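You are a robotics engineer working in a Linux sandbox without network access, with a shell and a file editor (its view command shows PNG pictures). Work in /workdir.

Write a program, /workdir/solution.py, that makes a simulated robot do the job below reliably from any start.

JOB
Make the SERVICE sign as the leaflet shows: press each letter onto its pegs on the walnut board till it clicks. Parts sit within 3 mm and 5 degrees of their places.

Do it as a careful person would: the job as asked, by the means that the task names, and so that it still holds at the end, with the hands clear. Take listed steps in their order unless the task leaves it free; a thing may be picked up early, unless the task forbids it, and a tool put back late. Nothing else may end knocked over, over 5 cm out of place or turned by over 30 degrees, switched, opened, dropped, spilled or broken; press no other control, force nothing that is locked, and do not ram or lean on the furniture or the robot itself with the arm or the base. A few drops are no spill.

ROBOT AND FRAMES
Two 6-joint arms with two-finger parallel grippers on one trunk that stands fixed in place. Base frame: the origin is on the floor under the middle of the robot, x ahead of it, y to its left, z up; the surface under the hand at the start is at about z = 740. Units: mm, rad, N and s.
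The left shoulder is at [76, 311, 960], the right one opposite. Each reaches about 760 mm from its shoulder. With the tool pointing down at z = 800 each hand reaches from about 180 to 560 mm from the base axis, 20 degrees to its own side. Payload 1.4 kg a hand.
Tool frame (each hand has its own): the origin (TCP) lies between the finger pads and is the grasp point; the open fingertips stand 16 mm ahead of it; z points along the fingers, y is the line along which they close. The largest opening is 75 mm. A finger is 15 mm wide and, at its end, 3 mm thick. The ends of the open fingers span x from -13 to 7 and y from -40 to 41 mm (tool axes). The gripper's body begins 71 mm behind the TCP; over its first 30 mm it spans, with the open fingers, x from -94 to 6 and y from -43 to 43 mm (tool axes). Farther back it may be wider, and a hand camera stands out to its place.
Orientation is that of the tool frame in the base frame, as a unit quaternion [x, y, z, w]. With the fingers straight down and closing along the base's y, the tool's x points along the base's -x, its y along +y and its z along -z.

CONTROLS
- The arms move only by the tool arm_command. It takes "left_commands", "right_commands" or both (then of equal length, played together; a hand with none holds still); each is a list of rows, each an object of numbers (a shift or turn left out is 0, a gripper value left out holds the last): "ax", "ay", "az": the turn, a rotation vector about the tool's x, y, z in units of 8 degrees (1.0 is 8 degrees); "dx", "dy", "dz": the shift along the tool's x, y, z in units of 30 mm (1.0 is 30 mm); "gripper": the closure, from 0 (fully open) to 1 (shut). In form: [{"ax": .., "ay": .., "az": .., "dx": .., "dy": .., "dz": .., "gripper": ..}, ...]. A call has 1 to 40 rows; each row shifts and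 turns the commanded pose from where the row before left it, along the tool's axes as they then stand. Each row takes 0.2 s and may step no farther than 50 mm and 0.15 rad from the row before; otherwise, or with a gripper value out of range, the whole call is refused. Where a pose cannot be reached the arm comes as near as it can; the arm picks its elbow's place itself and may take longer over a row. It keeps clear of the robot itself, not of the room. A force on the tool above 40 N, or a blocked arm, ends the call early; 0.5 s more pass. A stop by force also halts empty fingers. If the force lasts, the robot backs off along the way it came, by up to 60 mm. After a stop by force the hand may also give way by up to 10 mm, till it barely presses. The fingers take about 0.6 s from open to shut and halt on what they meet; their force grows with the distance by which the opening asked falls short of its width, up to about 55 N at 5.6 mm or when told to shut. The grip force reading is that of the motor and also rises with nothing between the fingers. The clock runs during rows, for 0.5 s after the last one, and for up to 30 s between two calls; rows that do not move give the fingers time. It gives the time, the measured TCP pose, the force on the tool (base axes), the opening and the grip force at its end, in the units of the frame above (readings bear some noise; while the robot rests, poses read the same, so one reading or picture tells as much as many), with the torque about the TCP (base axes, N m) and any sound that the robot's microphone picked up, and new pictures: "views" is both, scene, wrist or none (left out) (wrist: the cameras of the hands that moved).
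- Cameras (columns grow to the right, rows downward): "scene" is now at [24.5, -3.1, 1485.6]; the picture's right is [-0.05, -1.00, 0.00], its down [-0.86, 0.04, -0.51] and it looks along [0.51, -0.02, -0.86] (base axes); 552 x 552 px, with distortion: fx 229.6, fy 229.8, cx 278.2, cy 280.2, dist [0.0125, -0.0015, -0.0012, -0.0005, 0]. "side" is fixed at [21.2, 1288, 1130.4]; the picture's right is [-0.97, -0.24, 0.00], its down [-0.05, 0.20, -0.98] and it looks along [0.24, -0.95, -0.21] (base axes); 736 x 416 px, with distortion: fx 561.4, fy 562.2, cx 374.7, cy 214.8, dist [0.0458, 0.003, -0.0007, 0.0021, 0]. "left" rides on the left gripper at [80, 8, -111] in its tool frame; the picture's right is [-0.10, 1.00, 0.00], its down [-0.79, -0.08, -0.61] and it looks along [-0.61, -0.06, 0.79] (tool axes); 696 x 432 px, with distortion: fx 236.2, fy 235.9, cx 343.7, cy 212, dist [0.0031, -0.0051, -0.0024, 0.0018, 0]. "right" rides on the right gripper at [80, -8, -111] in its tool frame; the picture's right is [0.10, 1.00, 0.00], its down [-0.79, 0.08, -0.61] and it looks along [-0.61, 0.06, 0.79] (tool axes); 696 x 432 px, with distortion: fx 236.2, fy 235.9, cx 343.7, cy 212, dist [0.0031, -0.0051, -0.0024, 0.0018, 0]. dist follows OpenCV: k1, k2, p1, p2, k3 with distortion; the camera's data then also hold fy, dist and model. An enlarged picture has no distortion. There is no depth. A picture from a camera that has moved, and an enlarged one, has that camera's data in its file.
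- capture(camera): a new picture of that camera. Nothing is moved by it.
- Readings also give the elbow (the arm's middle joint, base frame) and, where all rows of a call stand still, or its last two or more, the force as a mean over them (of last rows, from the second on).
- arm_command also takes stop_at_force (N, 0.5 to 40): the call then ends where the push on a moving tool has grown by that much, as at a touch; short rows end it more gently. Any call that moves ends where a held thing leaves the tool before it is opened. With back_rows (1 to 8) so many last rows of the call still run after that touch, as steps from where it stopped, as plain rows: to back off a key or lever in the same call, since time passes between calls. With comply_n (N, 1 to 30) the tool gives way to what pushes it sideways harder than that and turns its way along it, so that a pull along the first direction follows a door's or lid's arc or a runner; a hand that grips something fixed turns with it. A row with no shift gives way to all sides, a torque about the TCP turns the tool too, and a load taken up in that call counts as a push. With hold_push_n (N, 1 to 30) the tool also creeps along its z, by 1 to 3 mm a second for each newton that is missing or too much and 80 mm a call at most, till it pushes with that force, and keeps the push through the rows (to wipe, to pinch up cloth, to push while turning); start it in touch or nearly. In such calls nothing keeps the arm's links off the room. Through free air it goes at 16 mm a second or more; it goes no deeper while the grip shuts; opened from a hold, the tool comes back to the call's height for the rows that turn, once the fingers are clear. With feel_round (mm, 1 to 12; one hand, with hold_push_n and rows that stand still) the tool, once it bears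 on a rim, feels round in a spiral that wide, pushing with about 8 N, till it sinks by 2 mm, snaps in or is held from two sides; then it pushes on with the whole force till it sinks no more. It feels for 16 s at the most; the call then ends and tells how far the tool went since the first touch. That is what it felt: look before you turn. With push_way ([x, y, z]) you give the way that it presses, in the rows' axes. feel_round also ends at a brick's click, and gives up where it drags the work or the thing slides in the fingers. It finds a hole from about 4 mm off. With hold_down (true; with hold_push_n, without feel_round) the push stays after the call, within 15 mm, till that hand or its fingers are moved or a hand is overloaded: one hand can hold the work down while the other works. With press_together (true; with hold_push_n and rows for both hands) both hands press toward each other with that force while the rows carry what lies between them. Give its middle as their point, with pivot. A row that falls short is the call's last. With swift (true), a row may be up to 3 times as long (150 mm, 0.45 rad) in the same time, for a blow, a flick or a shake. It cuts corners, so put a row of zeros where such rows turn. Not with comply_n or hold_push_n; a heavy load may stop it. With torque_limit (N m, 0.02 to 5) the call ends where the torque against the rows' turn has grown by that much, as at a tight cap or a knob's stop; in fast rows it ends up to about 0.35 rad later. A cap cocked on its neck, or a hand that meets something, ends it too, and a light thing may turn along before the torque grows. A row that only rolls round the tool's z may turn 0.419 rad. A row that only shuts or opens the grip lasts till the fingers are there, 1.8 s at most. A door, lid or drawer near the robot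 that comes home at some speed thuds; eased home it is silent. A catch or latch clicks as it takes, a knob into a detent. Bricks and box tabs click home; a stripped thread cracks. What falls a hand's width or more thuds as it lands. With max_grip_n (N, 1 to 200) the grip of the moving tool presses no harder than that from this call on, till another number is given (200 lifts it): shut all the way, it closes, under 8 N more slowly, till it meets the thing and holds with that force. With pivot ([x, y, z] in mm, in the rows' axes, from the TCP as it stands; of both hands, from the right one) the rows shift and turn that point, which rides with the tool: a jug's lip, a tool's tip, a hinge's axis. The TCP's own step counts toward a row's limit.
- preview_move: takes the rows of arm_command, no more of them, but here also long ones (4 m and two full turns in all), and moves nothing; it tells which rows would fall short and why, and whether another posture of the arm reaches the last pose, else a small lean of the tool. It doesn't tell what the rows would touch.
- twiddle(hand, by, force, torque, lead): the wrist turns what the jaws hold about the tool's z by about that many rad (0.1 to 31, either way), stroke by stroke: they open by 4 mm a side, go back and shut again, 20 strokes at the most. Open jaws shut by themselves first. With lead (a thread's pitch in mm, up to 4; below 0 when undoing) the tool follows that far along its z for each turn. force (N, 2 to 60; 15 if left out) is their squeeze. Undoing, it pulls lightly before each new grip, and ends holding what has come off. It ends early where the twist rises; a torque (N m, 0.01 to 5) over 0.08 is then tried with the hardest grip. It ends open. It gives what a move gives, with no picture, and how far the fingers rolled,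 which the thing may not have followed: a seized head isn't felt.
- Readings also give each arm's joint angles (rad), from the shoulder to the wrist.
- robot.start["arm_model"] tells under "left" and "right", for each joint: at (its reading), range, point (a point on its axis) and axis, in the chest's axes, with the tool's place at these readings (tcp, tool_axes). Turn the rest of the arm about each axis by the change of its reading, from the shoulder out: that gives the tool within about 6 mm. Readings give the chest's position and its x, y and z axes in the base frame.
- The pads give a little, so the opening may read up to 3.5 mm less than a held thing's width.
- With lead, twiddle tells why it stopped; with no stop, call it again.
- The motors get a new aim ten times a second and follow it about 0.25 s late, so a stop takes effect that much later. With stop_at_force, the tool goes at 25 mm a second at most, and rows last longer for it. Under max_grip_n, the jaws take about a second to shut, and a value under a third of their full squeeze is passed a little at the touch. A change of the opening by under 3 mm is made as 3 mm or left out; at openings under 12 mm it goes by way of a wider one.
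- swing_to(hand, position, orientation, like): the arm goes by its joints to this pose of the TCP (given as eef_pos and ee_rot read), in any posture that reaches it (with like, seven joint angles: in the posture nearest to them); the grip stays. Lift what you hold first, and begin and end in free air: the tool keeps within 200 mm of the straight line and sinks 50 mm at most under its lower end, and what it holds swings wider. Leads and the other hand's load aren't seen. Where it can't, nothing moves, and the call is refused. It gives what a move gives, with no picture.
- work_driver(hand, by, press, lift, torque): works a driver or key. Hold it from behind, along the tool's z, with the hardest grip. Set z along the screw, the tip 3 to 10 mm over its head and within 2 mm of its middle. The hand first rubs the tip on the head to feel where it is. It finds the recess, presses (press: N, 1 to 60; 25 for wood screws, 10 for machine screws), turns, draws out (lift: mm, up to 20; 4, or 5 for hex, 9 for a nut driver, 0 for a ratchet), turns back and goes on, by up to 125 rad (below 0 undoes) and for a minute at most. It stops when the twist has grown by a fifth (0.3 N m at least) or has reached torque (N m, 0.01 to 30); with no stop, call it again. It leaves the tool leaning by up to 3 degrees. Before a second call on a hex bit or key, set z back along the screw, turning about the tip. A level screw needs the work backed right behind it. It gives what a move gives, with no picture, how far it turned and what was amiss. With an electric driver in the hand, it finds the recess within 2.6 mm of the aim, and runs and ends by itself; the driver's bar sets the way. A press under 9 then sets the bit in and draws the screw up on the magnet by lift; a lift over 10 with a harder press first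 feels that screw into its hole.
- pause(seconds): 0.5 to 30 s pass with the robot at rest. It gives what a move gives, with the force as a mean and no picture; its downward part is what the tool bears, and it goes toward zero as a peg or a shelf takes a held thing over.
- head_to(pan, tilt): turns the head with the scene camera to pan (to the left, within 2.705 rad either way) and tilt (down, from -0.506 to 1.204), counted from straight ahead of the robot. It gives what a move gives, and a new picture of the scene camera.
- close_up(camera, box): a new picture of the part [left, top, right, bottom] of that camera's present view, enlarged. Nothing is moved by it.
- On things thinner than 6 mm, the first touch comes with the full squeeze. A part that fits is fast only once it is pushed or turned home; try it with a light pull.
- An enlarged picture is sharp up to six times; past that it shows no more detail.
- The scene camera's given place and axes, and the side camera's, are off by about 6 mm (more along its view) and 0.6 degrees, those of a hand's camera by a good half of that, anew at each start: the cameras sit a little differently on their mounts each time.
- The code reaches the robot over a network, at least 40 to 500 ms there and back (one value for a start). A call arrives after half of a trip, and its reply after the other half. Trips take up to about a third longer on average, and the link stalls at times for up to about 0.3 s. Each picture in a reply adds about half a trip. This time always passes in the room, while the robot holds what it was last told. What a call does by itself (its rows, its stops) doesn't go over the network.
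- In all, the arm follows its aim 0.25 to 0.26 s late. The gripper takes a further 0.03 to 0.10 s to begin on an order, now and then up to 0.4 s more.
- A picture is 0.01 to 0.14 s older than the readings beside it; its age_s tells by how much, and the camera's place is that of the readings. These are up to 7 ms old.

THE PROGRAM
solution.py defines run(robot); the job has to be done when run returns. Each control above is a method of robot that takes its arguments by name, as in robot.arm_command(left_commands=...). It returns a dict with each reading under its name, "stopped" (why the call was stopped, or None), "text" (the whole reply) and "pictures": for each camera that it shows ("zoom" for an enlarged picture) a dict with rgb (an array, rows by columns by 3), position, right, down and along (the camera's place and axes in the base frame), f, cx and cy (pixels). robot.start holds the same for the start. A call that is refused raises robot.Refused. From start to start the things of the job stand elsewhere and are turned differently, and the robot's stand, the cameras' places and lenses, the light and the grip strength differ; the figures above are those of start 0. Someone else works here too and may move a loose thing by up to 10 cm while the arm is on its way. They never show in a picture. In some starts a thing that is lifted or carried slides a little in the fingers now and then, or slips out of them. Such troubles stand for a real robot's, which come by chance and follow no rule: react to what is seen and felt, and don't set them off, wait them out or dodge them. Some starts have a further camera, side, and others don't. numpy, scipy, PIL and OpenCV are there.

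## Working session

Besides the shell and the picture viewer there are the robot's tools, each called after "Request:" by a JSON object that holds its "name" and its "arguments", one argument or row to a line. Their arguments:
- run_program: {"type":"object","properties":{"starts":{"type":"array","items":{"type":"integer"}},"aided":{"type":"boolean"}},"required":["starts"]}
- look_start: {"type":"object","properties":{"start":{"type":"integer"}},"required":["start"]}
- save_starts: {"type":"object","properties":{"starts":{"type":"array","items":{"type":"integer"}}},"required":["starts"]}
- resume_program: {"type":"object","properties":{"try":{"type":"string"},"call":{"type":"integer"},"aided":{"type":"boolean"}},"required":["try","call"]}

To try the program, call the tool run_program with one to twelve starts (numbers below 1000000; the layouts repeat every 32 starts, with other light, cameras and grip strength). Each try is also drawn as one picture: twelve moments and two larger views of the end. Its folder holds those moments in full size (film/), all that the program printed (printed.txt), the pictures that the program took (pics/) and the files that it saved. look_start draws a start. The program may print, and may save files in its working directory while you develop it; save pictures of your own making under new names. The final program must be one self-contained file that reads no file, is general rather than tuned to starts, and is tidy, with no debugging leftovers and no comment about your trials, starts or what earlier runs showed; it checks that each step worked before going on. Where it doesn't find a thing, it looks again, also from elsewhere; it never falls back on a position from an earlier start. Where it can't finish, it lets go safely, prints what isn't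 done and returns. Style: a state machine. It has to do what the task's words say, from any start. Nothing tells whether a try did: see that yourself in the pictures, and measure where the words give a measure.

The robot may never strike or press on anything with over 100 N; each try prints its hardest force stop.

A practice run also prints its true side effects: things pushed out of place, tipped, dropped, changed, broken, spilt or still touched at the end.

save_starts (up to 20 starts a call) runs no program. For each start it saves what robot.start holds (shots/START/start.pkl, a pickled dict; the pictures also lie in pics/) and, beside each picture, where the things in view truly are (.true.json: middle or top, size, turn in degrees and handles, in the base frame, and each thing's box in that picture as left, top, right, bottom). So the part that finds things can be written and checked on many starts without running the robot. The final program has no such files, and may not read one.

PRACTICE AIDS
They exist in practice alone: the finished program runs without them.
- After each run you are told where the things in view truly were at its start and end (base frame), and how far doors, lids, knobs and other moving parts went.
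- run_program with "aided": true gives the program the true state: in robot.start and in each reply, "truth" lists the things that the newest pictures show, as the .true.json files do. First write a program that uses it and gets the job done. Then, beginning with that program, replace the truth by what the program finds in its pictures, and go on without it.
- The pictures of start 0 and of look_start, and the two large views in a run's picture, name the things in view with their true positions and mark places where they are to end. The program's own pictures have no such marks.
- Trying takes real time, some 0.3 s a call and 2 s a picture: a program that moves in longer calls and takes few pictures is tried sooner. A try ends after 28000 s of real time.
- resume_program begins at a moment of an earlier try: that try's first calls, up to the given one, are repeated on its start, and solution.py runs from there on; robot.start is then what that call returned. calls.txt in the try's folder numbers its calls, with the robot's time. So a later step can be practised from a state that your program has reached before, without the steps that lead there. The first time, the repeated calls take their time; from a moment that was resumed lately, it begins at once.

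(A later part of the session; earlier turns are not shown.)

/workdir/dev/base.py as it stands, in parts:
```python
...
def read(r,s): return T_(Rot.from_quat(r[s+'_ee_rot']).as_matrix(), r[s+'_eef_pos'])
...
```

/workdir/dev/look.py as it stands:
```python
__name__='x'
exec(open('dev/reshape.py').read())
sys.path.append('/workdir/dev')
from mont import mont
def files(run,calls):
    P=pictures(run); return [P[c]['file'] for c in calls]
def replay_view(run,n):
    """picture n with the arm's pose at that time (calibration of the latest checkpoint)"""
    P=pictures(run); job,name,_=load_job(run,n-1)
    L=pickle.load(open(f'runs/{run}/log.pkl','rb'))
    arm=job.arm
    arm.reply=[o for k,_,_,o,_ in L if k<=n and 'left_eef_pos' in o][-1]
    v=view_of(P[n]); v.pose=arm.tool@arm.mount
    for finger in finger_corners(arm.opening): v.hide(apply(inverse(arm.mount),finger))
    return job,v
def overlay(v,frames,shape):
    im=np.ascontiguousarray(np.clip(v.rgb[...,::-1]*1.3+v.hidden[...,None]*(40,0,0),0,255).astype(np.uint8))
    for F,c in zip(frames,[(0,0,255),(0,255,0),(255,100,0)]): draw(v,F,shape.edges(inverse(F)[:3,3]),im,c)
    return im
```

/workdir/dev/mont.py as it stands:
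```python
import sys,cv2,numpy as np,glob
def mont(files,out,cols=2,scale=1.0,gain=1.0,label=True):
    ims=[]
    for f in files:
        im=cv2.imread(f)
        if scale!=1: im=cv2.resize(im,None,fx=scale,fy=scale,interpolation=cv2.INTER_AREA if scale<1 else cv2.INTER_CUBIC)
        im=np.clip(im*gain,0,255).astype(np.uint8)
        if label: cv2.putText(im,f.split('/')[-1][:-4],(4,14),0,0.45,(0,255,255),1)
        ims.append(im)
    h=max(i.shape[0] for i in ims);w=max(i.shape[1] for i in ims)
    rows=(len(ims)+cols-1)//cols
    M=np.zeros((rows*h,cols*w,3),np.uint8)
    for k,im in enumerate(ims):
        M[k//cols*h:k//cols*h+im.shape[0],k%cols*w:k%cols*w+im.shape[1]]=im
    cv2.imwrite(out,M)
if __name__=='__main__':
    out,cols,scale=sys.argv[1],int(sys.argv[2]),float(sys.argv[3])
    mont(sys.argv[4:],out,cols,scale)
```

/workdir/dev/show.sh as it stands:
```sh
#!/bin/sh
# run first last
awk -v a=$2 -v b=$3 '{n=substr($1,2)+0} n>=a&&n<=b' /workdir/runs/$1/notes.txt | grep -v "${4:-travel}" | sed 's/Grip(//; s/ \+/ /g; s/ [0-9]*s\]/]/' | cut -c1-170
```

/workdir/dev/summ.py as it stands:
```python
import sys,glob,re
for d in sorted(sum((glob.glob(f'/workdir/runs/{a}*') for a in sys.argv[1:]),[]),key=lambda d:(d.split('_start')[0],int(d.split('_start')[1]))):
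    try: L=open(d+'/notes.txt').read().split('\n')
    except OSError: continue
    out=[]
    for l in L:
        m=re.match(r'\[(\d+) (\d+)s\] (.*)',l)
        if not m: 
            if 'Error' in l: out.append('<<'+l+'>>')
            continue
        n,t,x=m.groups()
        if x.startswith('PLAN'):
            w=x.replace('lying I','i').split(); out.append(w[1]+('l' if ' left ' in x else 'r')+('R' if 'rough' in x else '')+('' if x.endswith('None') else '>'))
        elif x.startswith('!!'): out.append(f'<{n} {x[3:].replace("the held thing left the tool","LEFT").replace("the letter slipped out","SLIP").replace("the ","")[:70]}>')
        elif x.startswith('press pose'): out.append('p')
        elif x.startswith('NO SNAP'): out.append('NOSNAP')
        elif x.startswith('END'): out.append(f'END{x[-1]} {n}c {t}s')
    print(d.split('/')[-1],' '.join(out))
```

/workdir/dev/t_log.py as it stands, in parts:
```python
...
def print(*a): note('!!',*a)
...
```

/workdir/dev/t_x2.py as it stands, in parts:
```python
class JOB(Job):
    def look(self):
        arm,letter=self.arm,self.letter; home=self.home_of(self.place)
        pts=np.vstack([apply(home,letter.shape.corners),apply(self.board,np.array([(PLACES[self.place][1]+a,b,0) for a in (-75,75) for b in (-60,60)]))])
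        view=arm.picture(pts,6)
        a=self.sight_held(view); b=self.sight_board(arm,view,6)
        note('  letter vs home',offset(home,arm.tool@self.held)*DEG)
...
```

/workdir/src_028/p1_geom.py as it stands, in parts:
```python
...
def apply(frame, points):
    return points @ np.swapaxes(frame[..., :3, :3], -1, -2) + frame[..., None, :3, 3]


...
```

Request:
{"name": "run_program", "arguments": {
  "starts": [94,76,83,84,85,93,97,92,69,81,80,78]
}}

```text
start 94: the program ran to its end; ended at 1089 s after 704 calls; force stops 0; side effects: none; picture: runs/029_start94/film.png
truly, at the start (base frame, mm): letter s middle [317.0, 78.0, 749.0], turned 167.0 degrees; letter e middle [590.0, 265.0, 749.0], turned -148.0 degrees; letter r middle [645.0, -336.0, 749.0], turned -73.0 degrees; letter v middle [587.0, -456.0, 749.0], turned -167.0 degrees; letter i middle [570.0, 365.0, 747.0], turned -18.0 degrees; letter c middle [439.0, 373.0, 749.0], turned -29.0 degrees; letter e middle [490.0, -425.0, 749.0], turned 91.0 degrees; letter f middle [462.0, -342.0, 749.0], turned -96.0 degrees
truly, at the end (base frame, mm): letter s middle [482.0, 157.0, 772.0], turned -90.0 degrees; letter e middle [482.0, 94.0, 772.0], turned -90.0 degrees; letter r middle [482.0, 31.0, 772.0], turned -90.0 degrees; letter v middle [482.0, -38.0, 772.0], turned -91.0 degrees; letter i middle [482.0, -89.0, 772.0], turned -91.0 degrees; letter c middle [482.0, -137.0, 772.0], turned -90.0 degrees; letter e middle [482.0, -199.0, 772.0], turned -90.0 degrees
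placed 7

start 76: the program ran to its end; ended at 828 s after 539 calls; force stops 0; side effects: none; picture: runs/029_start76/film.png
truly, at the start (base frame, mm): letter s middle [530.0, 183.0, 749.0], turned 107.0 degrees; letter e middle [328.0, 191.0, 749.0], turned 20.0 degrees; letter r middle [559.0, -101.0, 749.0], turned -96.0 degrees; letter v middle [555.0, -595.0, 749.0], turned -90.0 degrees; letter i middle [341.0, 30.0, 747.0], turned 0.0 degrees; letter c middle [230.0, 207.0, 749.0], turned 100.0 degrees; letter e middle [557.0, -191.0, 749.0], turned 98.0 degrees; letter f middle [412.0, -442.0, 749.0], turned -96.0 degrees; letter l middle [565.0, 80.0, 749.0], turned -95.0 degrees
truly, at the end (base frame, mm): letter s middle [432.0, 57.0, 772.0], turned 90.0 degrees; letter e middle [432.0, -6.0, 772.0], turned -90.0 degrees; letter r middle [432.0, -69.0, 772.0], turned -90.0 degrees; letter v middle [432.0, -138.0, 772.0], turned -89.0 degrees; letter i middle [432.0, -189.0, 772.0], turned 90.0 degrees; letter c middle [432.0, -237.0, 772.0], turned -90.0 degrees; letter e middle [432.0, -299.0, 772.0], turned -90.0 degrees; letter f middle [412.0, -442.0, 749.0], turned -96.0 degrees
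placed 7

start 83: the program ran to its end; ended at 1723 s after 1085 calls; force stops 0; side effects: none; picture: runs/029_start83/film.png
truly, at the start (base frame, mm): letter s middle [564.0, 418.0, 749.0], turned -58.0 degrees; letter e middle [407.0, 490.0, 749.0], turned 121.0 degrees; letter r middle [571.0, -177.0, 749.0], turned -88.0 degrees; letter v middle [288.0, -308.0, 749.0], turned -87.0 degrees; letter i middle [591.0, 326.0, 747.0], turned 179.0 degrees; letter c middle [398.0, 388.0, 749.0], turned 3.0 degrees; letter e middle [577.0, -319.0, 749.0], turned 169.0 degrees; letter f middle [412.0, -292.0, 749.0], turned -96.0 degrees
truly, at the end (base frame, mm): letter s middle [432.0, 207.0, 772.0], turned -90.0 degrees; letter e middle [432.0, 144.0, 772.0], turned -90.0 degrees; letter r middle [432.0, 81.0, 772.0], turned -90.0 degrees; letter v middle [432.0, 12.0, 772.0], turned -91.0 degrees; letter i middle [432.0, -39.0, 772.0], turned 90.0 degrees; letter c middle [432.0, -87.0, 772.0], turned -90.0 degrees; letter e middle [432.0, -149.0, 772.0], turned -90.0 degrees
placed 3

start 84: the program ran to its end; ended at 685 s after 476 calls; force stops 0; side effects: none; picture: runs/029_start84/film.png
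truly, at the start (base frame, mm): letter s middle [512.0, 339.0, 749.0], turned -106.0 degrees; letter e middle [573.0, -66.0, 749.0], turned -6.0 degrees; letter r middle [551.0, -203.0, 749.0], turned 33.0 degrees; letter v middle [411.0, -548.0, 749.0], turned -136.0 degrees; letter i middle [550.0, 181.0, 747.0], turned -121.0 degrees; letter c middle [313.0, 378.0, 749.0], turned -101.0 degrees; letter e middle [508.0, -447.0, 749.0], turned 90.0 degrees; letter f middle [412.0, -442.0, 749.0], turned -96.0 degrees; letter l middle [565.0, 80.0, 749.0], turned -95.0 degrees
truly, at the end (base frame, mm): letter s middle [432.0, 57.0, 772.0], turned -90.0 degrees; letter e middle [432.0, -299.0, 772.0], turned -90.0 degrees; letter r middle [432.0, -69.0, 772.0], turned -91.0 degrees; letter v middle [432.0, -138.0, 772.0], turned -90.0 degrees; letter i middle [432.0, -189.0, 772.0], turned -90.0 degrees; letter c middle [432.0, -236.0, 772.0], turned -91.0 degrees; letter e middle [432.0, -6.0, 772.0], turned -90.0 degrees; letter f middle [412.0, -442.0, 749.0], turned -96.0 degrees
placed 7

start 85: the program ran to its end; ended at 1142 s after 899 calls; force stops 0; side effects: none; picture: runs/029_start85/film.png
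truly, at the start (base frame, mm): letter s middle [488.0, 542.0, 749.0], turned -31.0 degrees; letter e middle [700.0, 412.0, 749.0], turned 25.0 degrees; letter r middle [393.0, -407.0, 749.0], turned -74.0 degrees; letter v middle [561.0, -407.0, 749.0], turned -107.0 degrees; letter i middle [346.0, 424.0, 747.0], turned 13.0 degrees; letter c middle [533.0, 446.0, 749.0], turned -79.0 degrees; letter e middle [558.0, -291.0, 749.0], turned -133.0 degrees; letter f middle [462.0, -292.0, 749.0], turned -96.0 degrees
truly, at the end (base frame, mm): letter s middle [482.0, 207.0, 772.0], turned -90.0 degrees; letter e middle [482.0, -149.0, 772.0], turned -90.0 degrees; letter r middle [482.0, 81.0, 772.0], turned -90.0 degrees; letter v middle [482.0, 12.0, 772.0], turned -90.0 degrees; letter i middle [482.0, -39.0, 772.0], turned 90.0 degrees; letter c middle [482.0, -86.0, 772.0], turned -90.0 degrees; letter e middle [482.0, 144.0, 772.0], turned -90.0 degrees
placed 0

start 93: the program ran to its end; ended at 914 s after 600 calls; force stops 0; side effects: none; picture: runs/029_start93/film.png
truly, at the start (base frame, mm): letter s middle [555.0, 310.0, 749.0], turned -137.0 degrees; letter e middle [714.0, 153.0, 749.0], turned 37.0 degrees; letter r middle [371.0, -358.0, 749.0], turned 21.0 degrees; letter v middle [609.0, -410.0, 749.0], turned -163.0 degrees; letter i middle [544.0, 222.0, 747.0], turned -91.0 degrees; letter c middle [385.0, 191.0, 749.0], turned 16.0 degrees; letter e middle [600.0, -547.0, 749.0], turned -146.0 degrees; letter f middle [462.0, -442.0, 749.0], turned -96.0 degrees
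truly, at the end (base frame, mm): letter s middle [482.0, 57.0, 772.0], turned -90.0 degrees; letter e middle [482.0, -299.0, 772.0], turned -90.0 degrees; letter r middle [482.0, -69.0, 772.0], turned -90.0 degrees; letter v middle [482.0, -138.0, 772.0], turned -90.0 degrees; letter i middle [482.0, -189.0, 772.0], turned -90.0 degrees; letter c middle [482.0, -237.0, 772.0], turned -91.0 degrees; letter e middle [482.0, -6.0, 772.0], turned -90.0 degrees; letter f middle [462.0, -442.0, 749.0], turned -96.0 degrees
placed 7

start 97: the program ran to its end; ended at 764 s after 462 calls; force stops 0; side effects: none; picture: runs/029_start97/film.png
truly, at the start (base frame, mm): letter s middle [589.0, -81.0, 749.0], turned 102.0 degrees; letter e middle [352.0, 163.0, 749.0], turned -84.0 degrees; letter r middle [408.0, -602.0, 749.0], turned -110.0 degrees; letter v middle [579.0, -279.0, 749.0], turned -111.0 degrees; letter i middle [289.0, -119.0, 747.0], turned 108.0 degrees; letter c middle [518.0, 339.0, 749.0], turned -102.0 degrees; letter e middle [318.0, -209.0, 749.0], turned 100.0 degrees; letter f middle [412.0, -492.0, 749.0], turned -96.0 degrees; letter l middle [565.0, 30.0, 749.0], turned -95.0 degrees
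truly, at the end (base frame, mm): letter s middle [432.0, 7.0, 772.0], turned -90.0 degrees; letter e middle [432.0, -56.0, 772.0], turned -90.0 degrees; letter r middle [432.0, -119.0, 772.0], turned -90.0 degrees; letter v middle [432.0, -188.0, 772.0], turned -90.0 degrees; letter i middle [432.0, -239.0, 772.0], turned -90.0 degrees; letter c middle [432.0, -287.0, 772.0], turned -89.0 degrees; letter e middle [432.0, -349.0, 772.0], turned -90.0 degrees; letter f middle [412.0, -492.0, 749.0], turned -96.0 degrees
placed 7

start 92: the program ran to its end; ended at 924 s after 583 calls; force stops 0; side effects: none; picture: runs/029_start92/film.png
truly, at the start (base frame, mm): letter s middle [519.0, 431.0, 749.0], turned 178.0 degrees; letter e middle [628.0, 58.0, 749.0], turned -87.0 degrees; letter r middle [630.0, -132.0, 749.0], turned -162.0 degrees; letter v middle [447.0, -519.0, 749.0], turned 12.0 degrees; letter i middle [619.0, -25.0, 747.0], turned 171.0 degrees; letter c middle [430.0, 320.0, 749.0], turned -93.0 degrees; letter e middle [577.0, -367.0, 749.0], turned 158.0 degrees; letter f middle [462.0, -342.0, 749.0], turned -96.0 degrees; letter l middle [615.0, 180.0, 749.0], turned -95.0 degrees
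truly, at the end (base frame, mm): letter s middle [482.0, 157.0, 772.0], turned 90.0 degrees; letter e middle [482.0, -199.0, 772.0], turned -90.0 degrees; letter r middle [482.0, 31.0, 772.0], turned -90.0 degrees; letter v middle [482.0, -38.0, 772.0], turned -91.0 degrees; letter i middle [482.0, -89.0, 772.0], turned 90.0 degrees; letter c middle [482.0, -137.0, 772.0], turned -90.0 degrees; letter e middle [482.0, 94.0, 772.0], turned -90.0 degrees
placed 7

start 69: the program ran to its end; ended at 843 s after 560 calls; force stops 0; side effects: none; picture: runs/029_start69/film.png
truly, at the start (base frame, mm): letter s middle [327.0, 294.0, 749.0], turned 171.0 degrees; letter e middle [334.0, 142.0, 749.0], turned 2.0 degrees; letter r middle [650.0, -101.0, 749.0], turned 118.0 degrees; letter v middle [358.0, -544.0, 749.0], turned -67.0 degrees; letter i middle [549.0, 196.0, 747.0], turned 73.0 degrees; letter c middle [558.0, 309.0, 749.0], turned -25.0 degrees; letter e middle [606.0, -277.0, 749.0], turned -162.0 degrees; letter f middle [462.0, -442.0, 749.0], turned -96.0 degrees
truly, at the end (base frame, mm): letter s middle [482.0, 57.0, 772.0], turned -90.0 degrees; letter e middle [482.0, -6.0, 772.0], turned -90.0 degrees; letter r middle [482.0, -69.0, 772.0], turned -90.0 degrees; letter v middle [482.0, -138.0, 772.0], turned -90.0 degrees; letter i middle [482.0, -189.0, 772.0], turned 90.0 degrees; letter c middle [482.0, -237.0, 772.0], turned -89.0 degrees; letter e middle [482.0, -299.0, 772.0], turned -90.0 degrees; letter f middle [462.0, -442.0, 749.0], turned -96.0 degrees
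placed 7

start 81: the program ran to its end; ended at 1709 s after 1214 calls; force stops 0; side effects: none; picture: runs/029_start81/film.png
truly, at the start (base frame, mm): letter s middle [482.0, 249.0, 749.0], turned 142.0 degrees; letter e middle [551.0, -3.0, 749.0], turned 170.0 degrees; letter r middle [553.0, -240.0, 749.0], turned 118.0 degrees; letter v middle [453.0, -590.0, 749.0], turned 172.0 degrees; letter i middle [380.0, 338.0, 747.0], turned 128.0 degrees; letter c middle [243.0, 155.0, 749.0], turned -45.0 degrees; letter e middle [597.0, -147.0, 749.0], turned 175.0 degrees; letter f middle [412.0, -392.0, 749.0], turned -96.0 degrees; letter l middle [565.0, 130.0, 749.0], turned -95.0 degrees
truly, at the end (base frame, mm): letter s middle [432.0, 107.0, 772.0], turned 90.0 degrees; letter e middle [432.0, 44.0, 772.0], turned -90.0 degrees; letter r middle [432.0, -19.0, 772.0], turned -90.0 degrees; letter v middle [432.0, -88.0, 772.0], turned -91.0 degrees; letter i middle [432.0, -139.0, 772.0], turned 90.0 degrees; letter c middle [432.0, -187.0, 772.0], turned -91.0 degrees; letter e middle [432.0, -249.0, 772.0], turned -90.0 degrees; letter f middle [412.0, -392.0, 749.0], turned -96.0 degrees
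placed 1

start 80: the program ran to its end; ended at 803 s after 505 calls; force stops 0; side effects: none; picture: runs/029_start80/film.png
truly, at the start (base frame, mm): letter s middle [529.0, 339.0, 749.0], turned -62.0 degrees; letter e middle [300.0, 346.0, 749.0], turned 66.0 degrees; letter r middle [639.0, -370.0, 749.0], turned -155.0 degrees; letter v middle [406.0, -437.0, 749.0], turned -45.0 degrees; letter i middle [651.0, 413.0, 747.0], turned 31.0 degrees; letter c middle [274.0, 135.0, 749.0], turned 64.0 degrees; letter e middle [566.0, -150.0, 749.0], turned 112.0 degrees; letter f middle [412.0, -292.0, 749.0], turned -96.0 degrees; letter l middle [565.0, 230.0, 749.0], turned -95.0 degrees
truly, at the end (base frame, mm): letter s middle [432.0, 207.0, 772.0], turned -90.0 degrees; letter e middle [432.0, 144.0, 772.0], turned -90.0 degrees; letter r middle [432.0, 81.0, 772.0], turned -90.0 degrees; letter v middle [432.0, 12.0, 772.0], turned -90.0 degrees; letter i middle [432.0, -39.0, 772.0], turned 90.0 degrees; letter c middle [432.0, -87.0, 772.0], turned -90.0 degrees; letter e middle [432.0, -149.0, 772.0], turned -90.0 degrees
placed 7

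start 78: the program ran to its end; ended at 849 s after 567 calls; force stops 0; side effects: none; picture: runs/029_start78/film.png
truly, at the start (base frame, mm): letter s middle [387.0, 418.0, 749.0], turned 163.0 degrees; letter e middle [392.0, 294.0, 749.0], turned -59.0 degrees; letter r middle [288.0, -451.0, 749.0], turned -69.0 degrees; letter v middle [499.0, -570.0, 749.0], turned 175.0 degrees; letter i middle [477.0, 402.0, 747.0], turned -96.0 degrees; letter c middle [367.0, -3.0, 749.0], turned -175.0 degrees; letter e middle [337.0, -260.0, 749.0], turned 114.0 degrees; letter f middle [462.0, -392.0, 749.0], turned -96.0 degrees; letter l middle [615.0, 130.0, 749.0], turned -95.0 degrees
truly, at the end (base frame, mm): letter s middle [482.0, 107.0, 772.0], turned 90.0 degrees; letter e middle [482.0, -249.0, 772.0], turned -90.0 degrees; letter r middle [482.0, -19.0, 772.0], turned -90.0 degrees; letter v middle [482.0, -88.0, 772.0], turned -90.0 degrees; letter i middle [482.0, -139.0, 772.0], turned -90.0 degrees; letter c middle [482.0, -186.0, 772.0], turned -91.0 degrees; letter e middle [482.0, 44.0, 772.0], turned -90.0 degrees; letter f middle [462.0, -392.0, 749.0], turned -96.0 degrees
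placed 7
```

```bash
cd /workdir; python3 dev/summ.py 029 | sed 's/029_start//' | cut -c1-520; grep -h review runs/029*/notes.txt | awk '{print $4,$5,$6,$7}' | sort -k2 -n | head -5;  grep -h review runs/029*/notes.txt | awk '{print $4,$5,$6,$7}' | sort -k3 -n | tail -3; grep -h arch runs/029*/notes.txt | sed 's/.*arch //' | awk '{print $1,$3, ($4<0?"neg":"")}' | sort | uniq -c | sort -rn | head -30 | tr '\n' ';'
```

```text
69 Sl <37 align: left arm: SLIP> Sl p Er p Rr> Rr p Vr p il> il Il> Ir p Cl> Cr p Er> <478 set_down: E does not get down to table> Er> Er p END7 560c 842s
76 Sl <34 grasp: left arm: SLIP> Sl <41 approach: S is not where it was> Sl p Er p Rr p Vr> <194 set_down: right arm: SLIP> Vr p il> il Il> Ir p Cl> Cr <405 grasp: right arm: SLIP> Cr p Er> <468 set_down: right arm: SLIP> Er> Er p END7 539c 828s
78 Sl p El <95 align: left arm: SLIP> El <112 grasp: left arm: stopped in row 4 (left hand): LEFT; commanded pose is> <113 set_down: left arm: SLIP> Er> El <163 insert: E and board are not both seen> El p Rr p Vr p il Il> Ir p Cr> Cr p El> Er p END7 567c 848s
80 Sl <35 grasp: left arm: SLIP> Sl p El> <96 set_down: left arm: SLIP> El p Rr> Rl p Vr p il> il Il p Cr p Er> Er p END7 505c 803s
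81 Sl p Er> El p Rr> Rl p Vr p il Il> Ir p Cl> Cr p Er> <454 grasp: fingers do not get down beside E> Er> Er p <539 A letter came loose; going over them all again.> p p p p p p p p p p p p p p p p p p p p p p p p p p p p p p p p p p p p p END1 1214c 1709s
83 Sl p El> El p Rr p Vr p il> il Il p Cl p Er p <411 A letter came loose; going over them all again.> p p p p p p p p p p <584 press: left arm: stopped in row 3 (left hand): arm was blocked (hand o> Vl p p p <651 press: left arm: stopped in row 3 (left hand): arm was blocked (hand o> Vl p p <701 press: left arm: stopped in row 3 (left hand): arm was blocked (hand o> Vl p <726 press: left arm: stopped in row 3 (left hand): arm was blocked (hand o> Vl p <756 press: left arm: stopped in row 3 (left hand): arm was blo
84 Sl p Er> Er p Rr p Vr p il> <225 approach: lying I is not where it was> il> il Il> Ir p Cl> Cr p Er> <428 set_down: right arm: SLIP> Er p END7 476c 684s
85 Sl p Er> El p Rr> Rl p Vr p il Il p Cl p El> Er p <444 A letter came loose; going over them all again.> p p p p p p p p p p p p p p p p p p p p p p p p END0 899c 1142s
92 Sl p Er> <106 set_down: right arm: SLIP> El p Rr> Rl <206 grasp: left arm: SLIP> Rl p Vr p ir> ir Ir p Cl> <444 set_down: left arm: SLIP> Cr <464 align: right arm: SLIP> Cr p El> Er p END7 583c 923s
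93 Sl <24 approach: S is not where it was> Sl p Er> Er p Rr> Rr <207 align: right arm: SLIP> Rr p Vr> Vr p il> il Il> Ir p Cl> Cr p ElR> Er p END7 600c 914s
94 Sl p Er> <78 grasp: right arm: SLIP> Er> <96 set_down: right arm: SLIP> El> <113 grasp: left arm: SLIP> El El> <122 approach: E is not where it was> El El> <131 approach: E is not where it was> El El> <140 approach: E is not where it was> El <163 grasp: left arm: it fell short> <164 recover: left arm: stopped in row 5 (left hand): arm was blocked; comm> <165 set_down: left arm: stopped in row 12 (left hand): arm was blocked; co> El p Rr> Rl p Vr> Vr p il> <401 set_down: left arm: stopped in row 16 (left hand): a
97 Sr> Sl <52 approach: S is not where it was> Sl p El p Rr p Vr p ir Ir p Cl> Cr p Er> Er <410 grasp: right arm: stopped in row 4 (right hand): LEFT; commanded pose > <411 set_down: right arm: SLIP> Er p END7 462c 764s
V 0.85 0.1 0.6
R 0.93 0.1 0.3
C 0.95 0.1 0.4
S 0.96 0.1 0.3
S 0.97 0.2 0.3
E 0.99 1.4 0.2
E 0.99 1.4 0.3
E 1.0 1.4 0.2
    782 (0, 0) ;    114 (0, 12) ;     26 (0, 40) ;     16 (0, 25) ;     10 (30, 12) ;      5 (30, 40) ;      3 (0, 60) ;      3 (-30, 12) ;      2 (-30, 0) ;      1 (-30, 40) ;
```

```bash
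cd /workdir; dev/show.sh 029_start85 444 490 "travel\|arch\|letter\|board"; echo; dev/show.sh 029_start83 566 586 "travel\|arch\|letter\|board"; echo;  dev/show.sh 029_start94 96 170 "sink\|board"; dev/show.sh 029_start94 395 405 "board"
```

```text
[444] INSPECT E [ 0.01 0.32 -0.42 0.07 0.05 0.36] True
[447] INSPECT S [ 0.18 0.07 0.06 -0.07 0.28 -0.12] False
[447] press pose 10.000000000000012 (np.float64(37.19333889037288), np.float64(0.011182702178930961))
[450] sink [-0.19 0.37 4.06] [ 0.5 0.7 -0.5]
[451] sink [-0.2 0.09 2.14] [ 0.4 -0.2 -0.3]
[452] sink [-0.1 0.3 1.77] [-1. 0.4 0.8]
[453] sink [-0.1 0.5 1.67] [-1.7 0.8 2.5]
[454] sink [0. 0.4 1.64] [0.5 0.6 3.4]
[455] press 12.0 [483.61 206.37 795.74] [-1. 1. 14.5]
[456] press 16.0 [483.41 206.66 794.98] [-0.8 1.7 17.8]
[457] press 20.0 [482.7 207.64 793.79] [ 0.2 1.4 23.1]
[458] press 24.0 [480.51 206.98 791.82] [ 1.3 0.5 26.4]
[459] press 28.0 [478.7 207.29 787.18] [ 0.7 -0.1 28.8]
[463] INSPECT S [ 0.09 0.09 0.06 -0.06 0.31 -0.1 ] False
[463] press pose 10.000000000000012 (np.float64(32.75933963345898), np.float64(0.01828263096602993))
[466] sink [0.49 0.35 4.42] [ 0.2 1. -0.2]
[467] sink [0.27 0.26 1.83] [-0.3 -0.3 -0.5]
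[468] sink [ 0.26 -0.42 1.21] [-0.4 1.1 1.4]
[469] sink [ 0.37 -0.22 1.03] [1.3 0.4 1.9]
[470] sink [0.38 0.96 1.38] [ 1.1 -1.9 1.9]
[471] press 12.0 [483.09 205.67 795.18] [-1.9 -0.8 13.5]
[472] press 16.0 [483.69 207.15 794.41] [-0.3 -0.6 18.8]
[473] press 20.0 [481.88 207.25 792.53] [ 0.9 0. 22.2]
[474] press 24.0 [480.48 206.58 791.07] [ 0.5 0.9 24.8]
[475] press 28.0 [478.05 208.27 786.56] [ 0.5 0.6 28.2]
[479] INSPECT S [ 0.13 0.08 0.01 -0.03 0.31 -0.12] False
[479] press pose 10.000000000000012 (np.float64(29.253426792099603), np.float64(0.026901732717431678))
[482] sink [-1.03 1.33 5.53] [-0.4 0.2 0.3]
[483] sink [-0.74 0.67 3.12] [-0.8 0.1 -0.5]
[484] sink [0.15 0.2 1.01] [-0.4 0.4 0.5]
[485] sink [ 0.14 -0.3 1.18] [ 0. -0.4 1.3]
[486] sink [-0.16 -0.79 0.6 ] [-2.2 0.5 1.5]
[487] press 12.0 [483.95 206.95 795.33] [-1.3 0.3 12.1]
[488] press 16.0 [483.55 206.85 794.33] [-0.9 0. 16.7]
[489] press 20.0 [482.84 206.94 793.26] [-1.4 0.4 20.8]
[490] press 24.0 [481.04 207.35 791.3 ] [ 1.1 -0.4 25.8]

[566] press 20.0 [459.81 7.27 793.35] [ 0.3 -1.2 22.9]
[567] press 24.0 [458.63 8.41 791.6 ] [ 0.5 -0.4 26.5]
[568] press 28.0 [456.43 8.71 786.32] [ 0.5 -1.4 30. ]
[572] INSPECT V [ 0.16 0.22 -0.44 0.16 -0.36 -0.76] False
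[572] press pose 10.000000000000012 (np.float64(29.352909428944404), np.float64(0.01898950223054842))
[575] sink [ 0.64 -1.74 8.22] [-1.5 0.2 -0.3]
[576] sink [-0.46 -0.6 6.16] [ 2.1 -0.6 0.7]
[577] sink [-0.36 0.13 3.96] [-0.3 0.3 -0.1]
[578] sink [-1.06 0.78 0.95] [-1.3 1.2 -0.3]
[579] press 12.0 [458.44 7.09 795.49] [-0.5 -1. 12.8]
[580] press 16.0 [458.54 7.9 794.61] [-0.7 0.5 17. ]
[581] press 20.0 [458.45 8.81 793.72] [-1.1 0.3 21.6]
[582] press 24.0 [457.75 9.54 792.46] [-1.3 -0.2 25.5]
[583] press 28.0 [455.35 9.83 788.29] [-0.1 0.9 29. ]
[584] >> stopped in row 3 (left hand): the arm was blocked (hand on something outside); the commanded pose is now the measured one ['stops so far: 1', 'stopped in row 3 (
[584] !! press: left arm: stopped in row 3 (left hand): the arm was blocked (hand on something outside); the commanded pose is now the measured one
[585] >> None ['stops so far: 1']
[586] >> None ['stops so far: 1']

[96] >> stopped in row 10 (right hand): the held thing left the tool; the commanded pose is now the measured one ['stopped in row 10 (right hand): the held thing left the
[96] !! set_down: right arm: the letter slipped out
[96] arch (0, 0, 0) 16.0
[96] travel right [ 120. -520.1 1000. ] 24
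[101] survey [483.56 -16.43 760.7 ] [('lying I', [568.0, 369.0, 754.0]), ('C', [437.0, 376.0, 759.0]), ('R', [650.0, -331.0, 759.0]), ('V', [593.0, -452.0, 759.0]), ('L',
[101] PLAN E [589.13 269.21 759. ] 2.59 left x=-2, y=0, degrees=0, width=40, style='snug', gap=9.0) True 28 (array([310., 270.]), -158)
[101] arch (0, 0, 0) 22.5
[101] travel left [587.98 274.65 814.94] 32
[103] letter E 0.99 0.91 [-2.17 5.55 -0.45 0.62 -0.23 -0.63]
[106] letter E 0.97 0.92 [-0.11 1. 0.74 0.29 -0.04 -0.02]
[112] shut 39.4 51.6 [ 0.63 0.14 0.19 0.04 -0.19 -0.09]
[113] >> stopped in row 4 (left hand): the held thing left the tool; the commanded pose is now the measured one ['stopped in row 4 (left hand): the held thing left the to
[113] !! grasp: left arm: the letter slipped out
[113] arch (0, 0, 0) 17.4
[113] travel left [ 120. 519.9 1000. ] 32
[118] survey [483.56 -16.43 760.7 ] [('C', [437.0, 376.0, 759.0]), ('lying I', [568.0, 369.0, 754.0]), ('R', [650.0, -331.0, 759.0]), ('V', [593.0, -452.0, 759.0]), ('L',
[118] PLAN E [587.41 276.33 759. ] 1.84 left x=-2, y=0, degrees=0, width=40, style='snug', gap=9.0) True 20 None
[118] arch (0, 0, 0) 22.6
[118] travel left [585.8 280.87 815.09] 29
[120] letter E 0.99 0.91 [-4.93 7.71 0.32 -0.05 0.09 -0.32]
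[120] PLAN E [596.37 274.04 759. ] 2.53 left x=-2, y=0, degrees=0, width=40, style='snug', gap=9.0) True 28 (array([310., 270.]), -158)
[120] arch (0, 0, 0) 18.2
[120] travel left [594.22 279.17 814.94] 3
[122] letter E 0.35 0.45 [-23.45 10.14 10.75 -0.06 3.91 1.02]
[122] letter E 0.53 0.56 [-27.54 36.6 -0.76 -6.9 5.22 2.92]
[122] !! approach: the E is not where it was
[122] arch (0, 0, 0) 25.3
[122] travel left [ 120. 519.9 1000. ] 30
[127] survey [483.56 -16.43 760.7 ] [('lying I', [568.0, 369.0, 754.0]), ('C', [437.0, 376.0, 759.0]), ('R', [650.0, -331.0, 759.0]), ('V', [593.0, -452.0, 759.0]), ('L',
[127] PLAN E [587.4 276.32 759. ] 1.84 left x=-2, y=0, degrees=0, width=40, style='snug', gap=9.0) True 20 None
[127] arch (0, 0, 0) 22.3
[127] travel left [585.79 280.86 815.09] 29
[129] letter E 1.0 0.92 [-3.67 7.04 -1.76 -0.19 -0.28 -0.32]
[129] PLAN E [595. 273.94 759. ] 2.53 left x=-2, y=0, degrees=0, width=40, style='snug', gap=9.0) True 28 (array([310., 270.]), -158)
[129] arch (0, 0, 0) 16.8
[129] travel left [592.85 279.07 814.94] 3
[131] letter E 0.29 0.41 [-21.05 14.41 12.73 0.82 2.92 -0.66]
[131] letter E 0.43 0.53 [-24.73 1.86 15.99 8.54 2.2 -1.68]
[131] !! approach: the E is not where it was
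[131] arch (0, 0, 0) 26.4
[131] travel left [ 120. 519.9 1000. ] 30
[136] survey [483.56 -16.43 760.7 ] [('lying I', [568.0, 369.0, 754.0]), ('C', [437.0, 376.0, 759.0]), ('R', [650.0, -331.0, 759.0]), ('V', [593.0, -452.0, 759.0]), ('L',
[136] PLAN E [587.41 276.33 759. ] 1.85 left x=-2, y=0, degrees=0, width=40, style='snug', gap=9.0) True 20 None
[136] arch (0, 0, 0) 20.6
[136] travel left [585.79 280.87 815.09] 29
[138] letter E 1.0 0.91 [-1.91 4.96 -2.47 -0.48 -0.48 -0.37]
[138] PLAN E [592.42 274.21 759. ] 2.52 left x=-2, y=0, degrees=0, width=40, style='snug', gap=9.0) True 28 (array([310., 270.]), -158)
[138] arch (0, 0, 0) 14.2
[138] travel left [590.27 279.34 814.94] 3
[140] letter E 0.32 0.47 [-32.54 20.87 11.3 1.48 4.22 0.88]
[140] letter E 0.42 0.56 [-26.86 2.27 20.07 7.97 6.13 3.24]
[140] !! approach: the E is not where it was
[140] arch (0, 0, 0) 25.6
[140] travel left [ 120. 519.9 1000. ] 30
[145] survey [483.56 -16.43 760.7 ] [('lying I', [568.0, 369.0, 754.0]), ('C', [437.0, 376.0, 759.0]), ('R', [650.0, -331.0, 759.0]), ('V', [593.0, -452.0, 759.0]), ('L',
[145] PLAN E [587.44 276.34 759. ] 1.88 left x=-2, y=0, degrees=0, width=40, style='snug', gap=9.0) True 20 None
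[145] arch (0, 0, 0) 17.0
[145] travel left [585.83 280.88 815.09] 29
[147] letter E 1.0 0.91 [ 1.28 2.35 -5.15 -0.83 -0.9 -0.33]
[150] letter E 0.98 0.92 [-4.52 5.41 1.31 0.15 -0.21 -1.21]
[161] shut 39.6 51.8 [-10.35 5.58 -9.34 -1.29 -1.53 0.62]
[163] >> None ["left hand out of reach, approached as far as the arm can: row 1 (row 1: the arm can't take that pose from this posture; short by 5.0 mm and 0.017 rad)"]
[163] !! grasp: left arm: it fell short
[164] >> stopped in row 5 (left hand): the arm was blocked; the commanded pose is now the measured one ['stops so far: 1', 'stopped in row 5 (left hand): the arm was bloc
[164] !! recover: left arm: stopped in row 5 (left hand): the arm was blocked; the commanded pose is now the measured one
[164] arch (0, 0, 0) 14.1
[164] travel left [342. 274.39 815.09] 12
[165] >> stopped in row 12 (left hand): the arm was blocked; the commanded pose is now the measured one ['stops so far: 2', 'stopped in row 12 (left hand): the arm was bl
[165] !! set_down: left arm: stopped in row 12 (left hand): the arm was blocked; the commanded pose is now the measured one
[166] >> None ['stops so far: 2']
[166] arch (0, 0, 0) 29.1
[166] travel left [312. 274.39 815.09] 2
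[167] >> None ['stops so far: 2']
[168] >> None ['stops so far: 2']
[169] held 0.97 0.74 [ 0.25 6.04 -11.28 2.73 -1.6 1.26]
[170] >> None ['stops so far: 2']
[395] >> None ['stops so far: 2']
[395] sink [1.45 1.08 7.3 ] [-3.4 0.3 0.4]
[396] >> None ['stops so far: 2']
[396] sink [-2.22 0.25 -0.44] [-2.7 -0.9 -1. ]
[397] >> None ['stops so far: 2']
[397] shut 18.0 51.9 [ 0.29 1.97 -0.77 -0.7 0.28 -0.14]
[398] >> None ['stops so far: 2']
[399] >> None ['stops so far: 2']
[400] >> None ['stops so far: 2']
[400] arch (0, 0, 25) 6.9
[400] travel left [309.57 150.43 814.75] 16
[401] >> stopped in row 16 (left hand): the arm was blocked; the commanded pose is now the measured one ['stops so far: 3', 'stopped in row 16 (left hand): the arm was bl
[401] !! set_down: left arm: stopped in row 16 (left hand): the arm was blocked; the commanded pose is now the measured one
[401] arch (0, 0, 0) 21.0
[401] travel left [310.23 150.56 814.75] 17
[402] >> stopped in row 6 (left hand): the held thing left the tool; the commanded pose is now the measured one ['stops so far: 3', 'stopped in row 6 (left hand): the hel
[402] !! set_down: left arm: the letter slipped out
[402] arch (0, 0, 0) 21.3
[402] travel left [ 120. 519.9 1000. ] 33
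[403] >> None ['stops so far: 3']
```

```bash
cd /workdir; cat > dev/jl.py <<'E'
import pickle,numpy as np,sys
from scipy.spatial.transform import Rotation as R
np.set_printoptions(precision=1,suppress=True,linewidth=200)
run,side=sys.argv[1:3]; rng=[tuple(map(int,a.split('-'))) for a in sys.argv[3:]]
L=pickle.load(open(f'runs/{run}/log.pkl','rb'))
aim=None
for n,name,k,o,p in L:
    if name=='arm_command' and side+'_commands' in k:
        P=np.array(o[side+'_eef_pos']);Q=R.from_quat(o[side+'_ee_rot'])
        if aim is None: aim=(P,Q); continue
        a,b=aim
        for r in k[side+'_commands']:
            a=a+b.apply(30*np.array([r['dx'],r['dy'],r['dz']])); b=b*R.from_rotvec(np.radians(8*np.array([r['ax'],r['ay'],r['az']])))
        aim=(a,b)
        if any(x<=n<=y for x,y in rng): print(n,len(k[side+'_commands']),P,'lead',a-P,'F',np.array(o[side+'_contact_force']),np.round(o[side+'_joint angles'],2)[[0,1,3,4,5,6]].tolist(),(o['stopped'] or '')[:45])
        if o['stopped'] or 'out of reach' in o['text']: aim=(P,Q)
E
python3 dev/jl.py 029_start94 left 119-121 146-167 395-402; python3 - <<'E'
exec(open('dev/look.py').read())
mont(files('029_start94',[120,122]),'view/a.png',2,0.7)
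E
```

```text
119 29 [587.3 278.6 815.6] lead [-1.7 -1.3 -5.5] F [1.6 0.  0.1] [0.02, 1.22, 0.56, 1.19, 1.33, -0.69] 
121 3 [597.  275.3 810.8] lead [-2.8 -0.1 -2.5] F [ 3.1  0.2 -0.4] [-0.01, 1.08, 0.86, 0.92, 1.23, -0.7] 
146 29 [586.4 278.2 812.7] lead [-0.8 -0.9 -4.9] F [ 2.2  1.  -1.2] [0.02, 1.23, 0.55, 1.2, 1.34, -0.69] 
148 3 [581.9 276.2 774.1] lead [ 3.  -2.4 -6.1] F [-2.  -0.2  1.2] [0.02, 1.24, 0.69, 1.07, 1.33, -0.7] 
149 1 [586.4 274.5 768.5] lead [ 2.  -1.7 -1.5] F [-0.6  0.1 -0.7] [0.03, 1.29, 0.6, 1.11, 1.33, -0.7] 
151 2 [589.  274.2 767.2] lead [ 5.  -1.6  2.7] F [ 3.3  0.1 -0.4] [0.02, 1.37, 0.44, 1.2, 1.33, -0.71] 
152 2 [597.  274.  777.3] lead [ 0.4 -1.4 -3.3] F [ 2.5 -0.5  0.6] [0.02, 1.36, 0.42, 1.19, 1.32, -0.71] 
153 2 [592.8 272.2 768.1] lead [1.2 0.7 1.4] F [-1.9 -0.2 -0.4] [0.03, 1.37, 0.44, 1.19, 1.32, -0.72] 
154 1 [589.  274.2 765.3] lead [5.2 0.4 7.5] F [ 2.  -0.9  0.1] [0.02, 1.4, 0.39, 1.23, 1.32, -0.72] 
155 2 [599.4 274.  783.8] lead [-1.9  0.6 -5.2] F [ 0.2 -0.5  0.2] [0.02, 1.33, 0.46, 1.17, 1.32, -0.72] 
156 3 [589.3 274.9 767.8] lead [2.6 0.  0.8] F [ 0.9 -0.3  0.1] [0.02, 1.37, 0.45, 1.19, 1.33, -0.72] 
157 3 [597.3 273.9 771.6] lead [-2.1  0.5 -7.8] F [-2.6  0.8  0.7] [0.03, 1.35, 0.47, 1.15, 1.33, -0.72] 
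158 3 [593.2 274.5 765.1] lead [-1.9  0.2 -5.2] F [-0.5 -0.7  0.2] [0.03, 1.38, 0.44, 1.18, 1.33, -0.72] 
159 2 [591.2 275.  760.3] lead [-0.3 -0.5 -4.9] F [-1.5 -0.7  0.7] [0.02, 1.36, 0.5, 1.14, 1.32, -0.72] 
160 3 [587.1 274.  743.6] lead [ 5.2 -0.2  7.2] F [ 3.   1.1 -0.4] [0.02, 1.44, 0.4, 1.19, 1.32, -0.72] 
161 2 [601.6 273.3 762.4] lead [ -9.3   0.5 -11.6] F [-2.   0.1  1.2] [0.03, 1.36, 0.48, 1.12, 1.32, -0.72] 
162 4 [579.2 273.7 793.7] lead [4.1 1.1 0.6] F [0.6 0.5 0.1] [0.03, 1.4, 0.29, 1.36, 1.32, -0.71] 
163 3 [580.7 274.4 795. ] lead [12.   0.9  9.3] F [ 0.7  0.3 -0.3] [0.02, 1.39, 0.3, 1.36, 1.32, -0.71] 
164 5 [564.7 274.  821.3] lead [ -8.8   0.4 -11. ] F [-1.4  0.1  0.4] [0.02, 1.06, 0.85, 1.08, 1.32, -0.71] stopped in row 5 (left hand): the arm was blo
165 12 [316.  274.8 800.9] lead [24.5 -2.8 10.3] F [-1.2  0.5 -0.8] [0.04, 0.35, 2.17, 0.78, 1.24, -1.46] stopped in row 12 (left hand): the arm was bl
166 3 [320.5 275.2 816.1] lead [-4.3 -0.4 -0.2] F [-0.3  0.  -1.8] [0.04, 0.32, 2.14, 0.83, 1.24, -1.46] 
167 2 [321.3 272.9 815. ] lead [-10.8  -0.9  -3.5] F [-0.3  0.7 -0.2] [0.05, 0.25, 2.23, 0.73, 1.23, -1.46] 
395 3 [577.9 370.7 764.5] lead [-13.    2.5 -14.7] F [-3.4  0.3  0.4] [0.02, 1.34, 0.6, 1.27, 1.79, -1.66] 
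396 3 [574.2 369.9 756.8] lead [-10.8   2.4 -11.5] F [-2.7 -0.9 -1. ] [0.02, 1.32, 0.67, 1.22, 1.79, -1.66] 
397 2 [578.4 369.5 757.7] lead [-15.    2.8 -12.4] F [ 2.4 -0.3  0.3] [0.02, 1.32, 0.66, 1.22, 1.79, -1.66] 
398 4 [566.5 370.2 792.3] lead [-2.9  2.1  7.5] F [-1.4 -0.4  0. ] [0.02, 1.34, 0.49, 1.44, 1.79, -1.66] 
399 5 [581.4 369.8 824.5] lead [-9.6  2.1 -7.6] F [ 1.6 -0.9 -0.5] [0.02, 1.28, 0.48, 1.42, 1.79, -1.66] 
400 3 [577.6 370.  815.5] lead [-10.    1.9  -9. ] F [ 1.9 -0.6  0.1] [0.02, 1.27, 0.52, 1.4, 1.79, -1.66] 
401 16 [322.1 158.  822.7] lead [-7.1 -2.3 -0.3] F [-1.5  1.2 -0.2] [0.56, 0.68, 1.65, 1.09, 1.64, -0.17] stopped in row 16 (left hand): the arm was bl
402 17 [323.  159.2 822.3] lead [-6.1  2.4 -4.8] F [ 0.4  0.8 -1. ] [0.61, 0.63, 1.72, 1.03, 1.67, -0.41] stopped in row 6 (left hand): the held thing 
```

View /workdir/view/a.png

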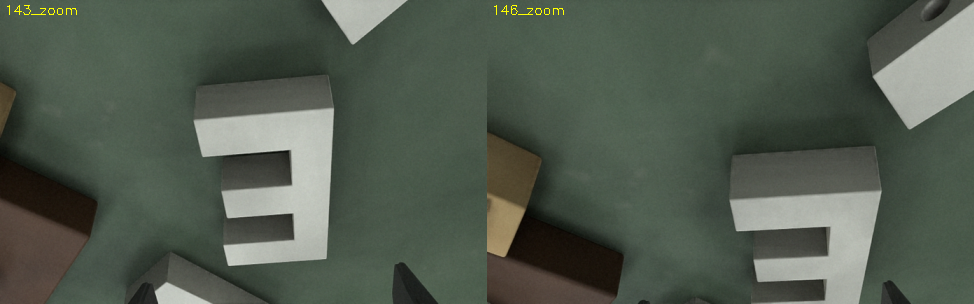

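```bash
cd /workdir; python3 - <<'E'
import pickle,numpy as np,glob
np.set_printoptions(precision=2,suppress=True,linewidth=200)
rows=[]
for d in sorted(glob.glob('runs/02[45689]_*')):
    L=pickle.load(open(d+'/log.pkl','rb')); last=None
    for n,name,k,o,p in L:
        if name!='arm_command': continue
        side=[s for s in k if s.endswith('_commands')][0][:-9]
        r=k[side+'_commands']
        other='left' if side=='right' else 'right'
        if last is not None and all(abs(x[a])<1e-6 for x in r for a in('dx','dy','dz')):
            dp=np.array(o[side+'_eef_pos'])-last[side+'_eef_pos']; q=o[side+'_joint angles']
            rows.append((d[5:],n,side,np.linalg.norm(dp),q[1],q[3],r[0].get('gripper')))
        last=o
A=np.array([r[3:6] for r in rows])
for lo,hi in((0,.5),(.5,.7),(.7,.9),(.9,1.2),(1.2,1.6),(1.6,3)):
    m=(A[:,2]>lo)&(A[:,2]<=hi); print((lo,hi),m.sum(),np.percentile(A[m,0],[50,90,99,100]))
for r in rows:
    if r[3]>4.5: print(r)
E
```

```text
(0, 0.5) 1 [23.75 23.75 23.75 23.75]
(0.5, 0.7) 15 [0.9  2.72 4.12 4.31]
(0.7, 0.9) 87 [1.08 2.05 3.02 3.44]
(0.9, 1.2) 333 [0.97 2.04 3.04 5.01]
(1.2, 1.6) 323 [0.93 1.67 3.78 5.22]
(1.6, 3) 454 [0.81 2.22 4.91 8.44]
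('024_start67', 286, 'right', np.float64(5.005996404313537), 1.068, 0.955, 0.6933333333333334)
('024_start76', 343, 'left', np.float64(6.682065548915212), 0.665, 1.899, 0.5840000000000001)
('024_start77', 244, 'left', np.float64(4.537620521815372), 0.934, 1.358, 0.5186666666666666)
('025_start81', 276, 'left', np.float64(5.216320542298038), 0.955, 1.534, 0.0)
('025_start89', 296, 'left', np.float64(5.078385570237854), 0.836, 1.553, 0.5826666666666667)
('026_start93', 200, 'right', np.float64(8.43919427433686), 0.473, 2.241, 0.13866666666666672)
('026_start94', 493, 'left', np.float64(7.658328799418306), 0.726, 1.796, 0.5813333333333334)
('026_start95', 246, 'right', np.float64(5.74369219230976), 0.356, 2.433, 0.5173333333333333)
('029_start94', 161, 'left', np.float64(23.75247355540046), 1.363, 0.48, 1.0)
('029_start94', 654, 'right', np.float64(6.046486583132388), 0.609, 2.0, 0.23199999999999998)
```

```bash
cd /workdir; cat > dev/leads.py <<'E'
import pickle,numpy as np,sys,glob
from scipy.spatial.transform import Rotation as R
np.set_printoptions(precision=0,suppress=True,linewidth=200)
for d in sorted(sum((glob.glob(f'runs/{a}*') for a in sys.argv[1:]),[])):
  L=pickle.load(open(d+'/log.pkl','rb')); out=[]
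  for side in('left','right'):
    aim=None; A=[]
    for n,name,k,o,p in L:
      if name=='arm_command' and side+'_commands' in k:
        P=np.array(o[side+'_eef_pos']);Q=R.from_quat(o[side+'_ee_rot'])
        if aim is None: aim=(P,Q); continue
        a,b=aim
        for r in k[side+'_commands']:
            a=a+b.apply(30*np.array([r['dx'],r['dy'],r['dz']])); b=b*R.from_rotvec(np.radians(8*np.array([r['ax'],r['ay'],r['az']])))
        aim=(a,b)
        if len(k[side+'_commands'])>9 and not o['stopped'] and len(k[side+'_commands'])<40: A.append(np.linalg.norm(a-P))
        if o['stopped'] or 'out of reach' in o['text']: aim=(P,Q)
    out.append(np.percentile(A,[50,90,100]))
  print(d[5:],*out)
E
python3 dev/leads.py 026_start94 026_start93 029; python3 dev/jl.py 029_start94 left 380-394; grep -n "^16[45] \|^401 " runs/029_start94/calls.txt | cut -c1-200
```

```text
026_start93 [ 4.  7. 10.] [4. 7. 8.]
026_start94 [ 5. 10. 12.] [2. 5. 6.]
029_start69 [2. 5. 5.] [3. 6. 6.]
029_start76 [3. 4. 4.] [3. 4. 5.]
029_start78 [2. 4. 5.] [4. 6. 7.]
029_start80 [2. 4. 5.] [ 5.  8. 10.]
029_start81 [3. 5. 5.] [ 7.  8. 12.]
029_start83 [ 6. 11. 13.] [5. 7. 7.]
029_start84 [4. 5. 5.] [4. 6. 7.]
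029_start85 [4. 7. 9.] [6. 8. 9.]
029_start92 [3. 4. 7.] [3. 6. 9.]
029_start93 [5. 7. 8.] [2. 5. 8.]
029_start94 [ 3.  8. 15.] [3. 5. 7.]
029_start97 [3. 5. 6.] [4. 7. 8.]
385 40 [577.9 369.8 827.6] lead [-12.7   0.8 -14.6] F [ 2.6 -0.1 -0.4] [0.01, 1.24, 0.54, 1.4, 1.77, -1.64] 
386 1 [579.2 365.  824.1] lead [-11.9   1.2 -13.3] F [ 4.   1.  -0.3] [0.02, 1.25, 0.52, 1.41, 1.77, -1.65] 
387 4 [571.3 366.1 815.8] lead [-14.5   1.3 -16.1] F [-0.7 -0.1  0.8] [0.02, 1.18, 0.7, 1.3, 1.78, -1.66] 
388 2 [565.9 365.8 808.4] lead [-12.8   1.8 -12.8] F [-0.7 -1.2  0.6] [0.02, 1.21, 0.67, 1.34, 1.78, -1.66] 
390 3 [574.8 366.8 777.8] lead [-13.5   3.7 -15.1] F [ 3.2 -0.3 -0.4] [0.02, 1.28, 0.66, 1.27, 1.78, -1.67] 
391 1 [574.7 368.7 775.5] lead [-13.1   3.4 -14.4] F [-0.5  0.  -0.6] [0.02, 1.29, 0.63, 1.28, 1.78, -1.67] 
393 1 [576.  368.8 773.1] lead [-13.    4.2 -14.1] F [-4.5 -0.2  0.1] [0.02, 1.31, 0.6, 1.29, 1.78, -1.66] 
394 2 [574.6 370.5 766.2] lead [-11.3   3.4 -11.8] F [-2.8  0.2  0.1] [0.02, 1.31, 0.65, 1.25, 1.79, -1.66] 
164:164 294.4 s arm_command
165:165 298.2 s arm_command
401:401 621.7 s arm_command
```

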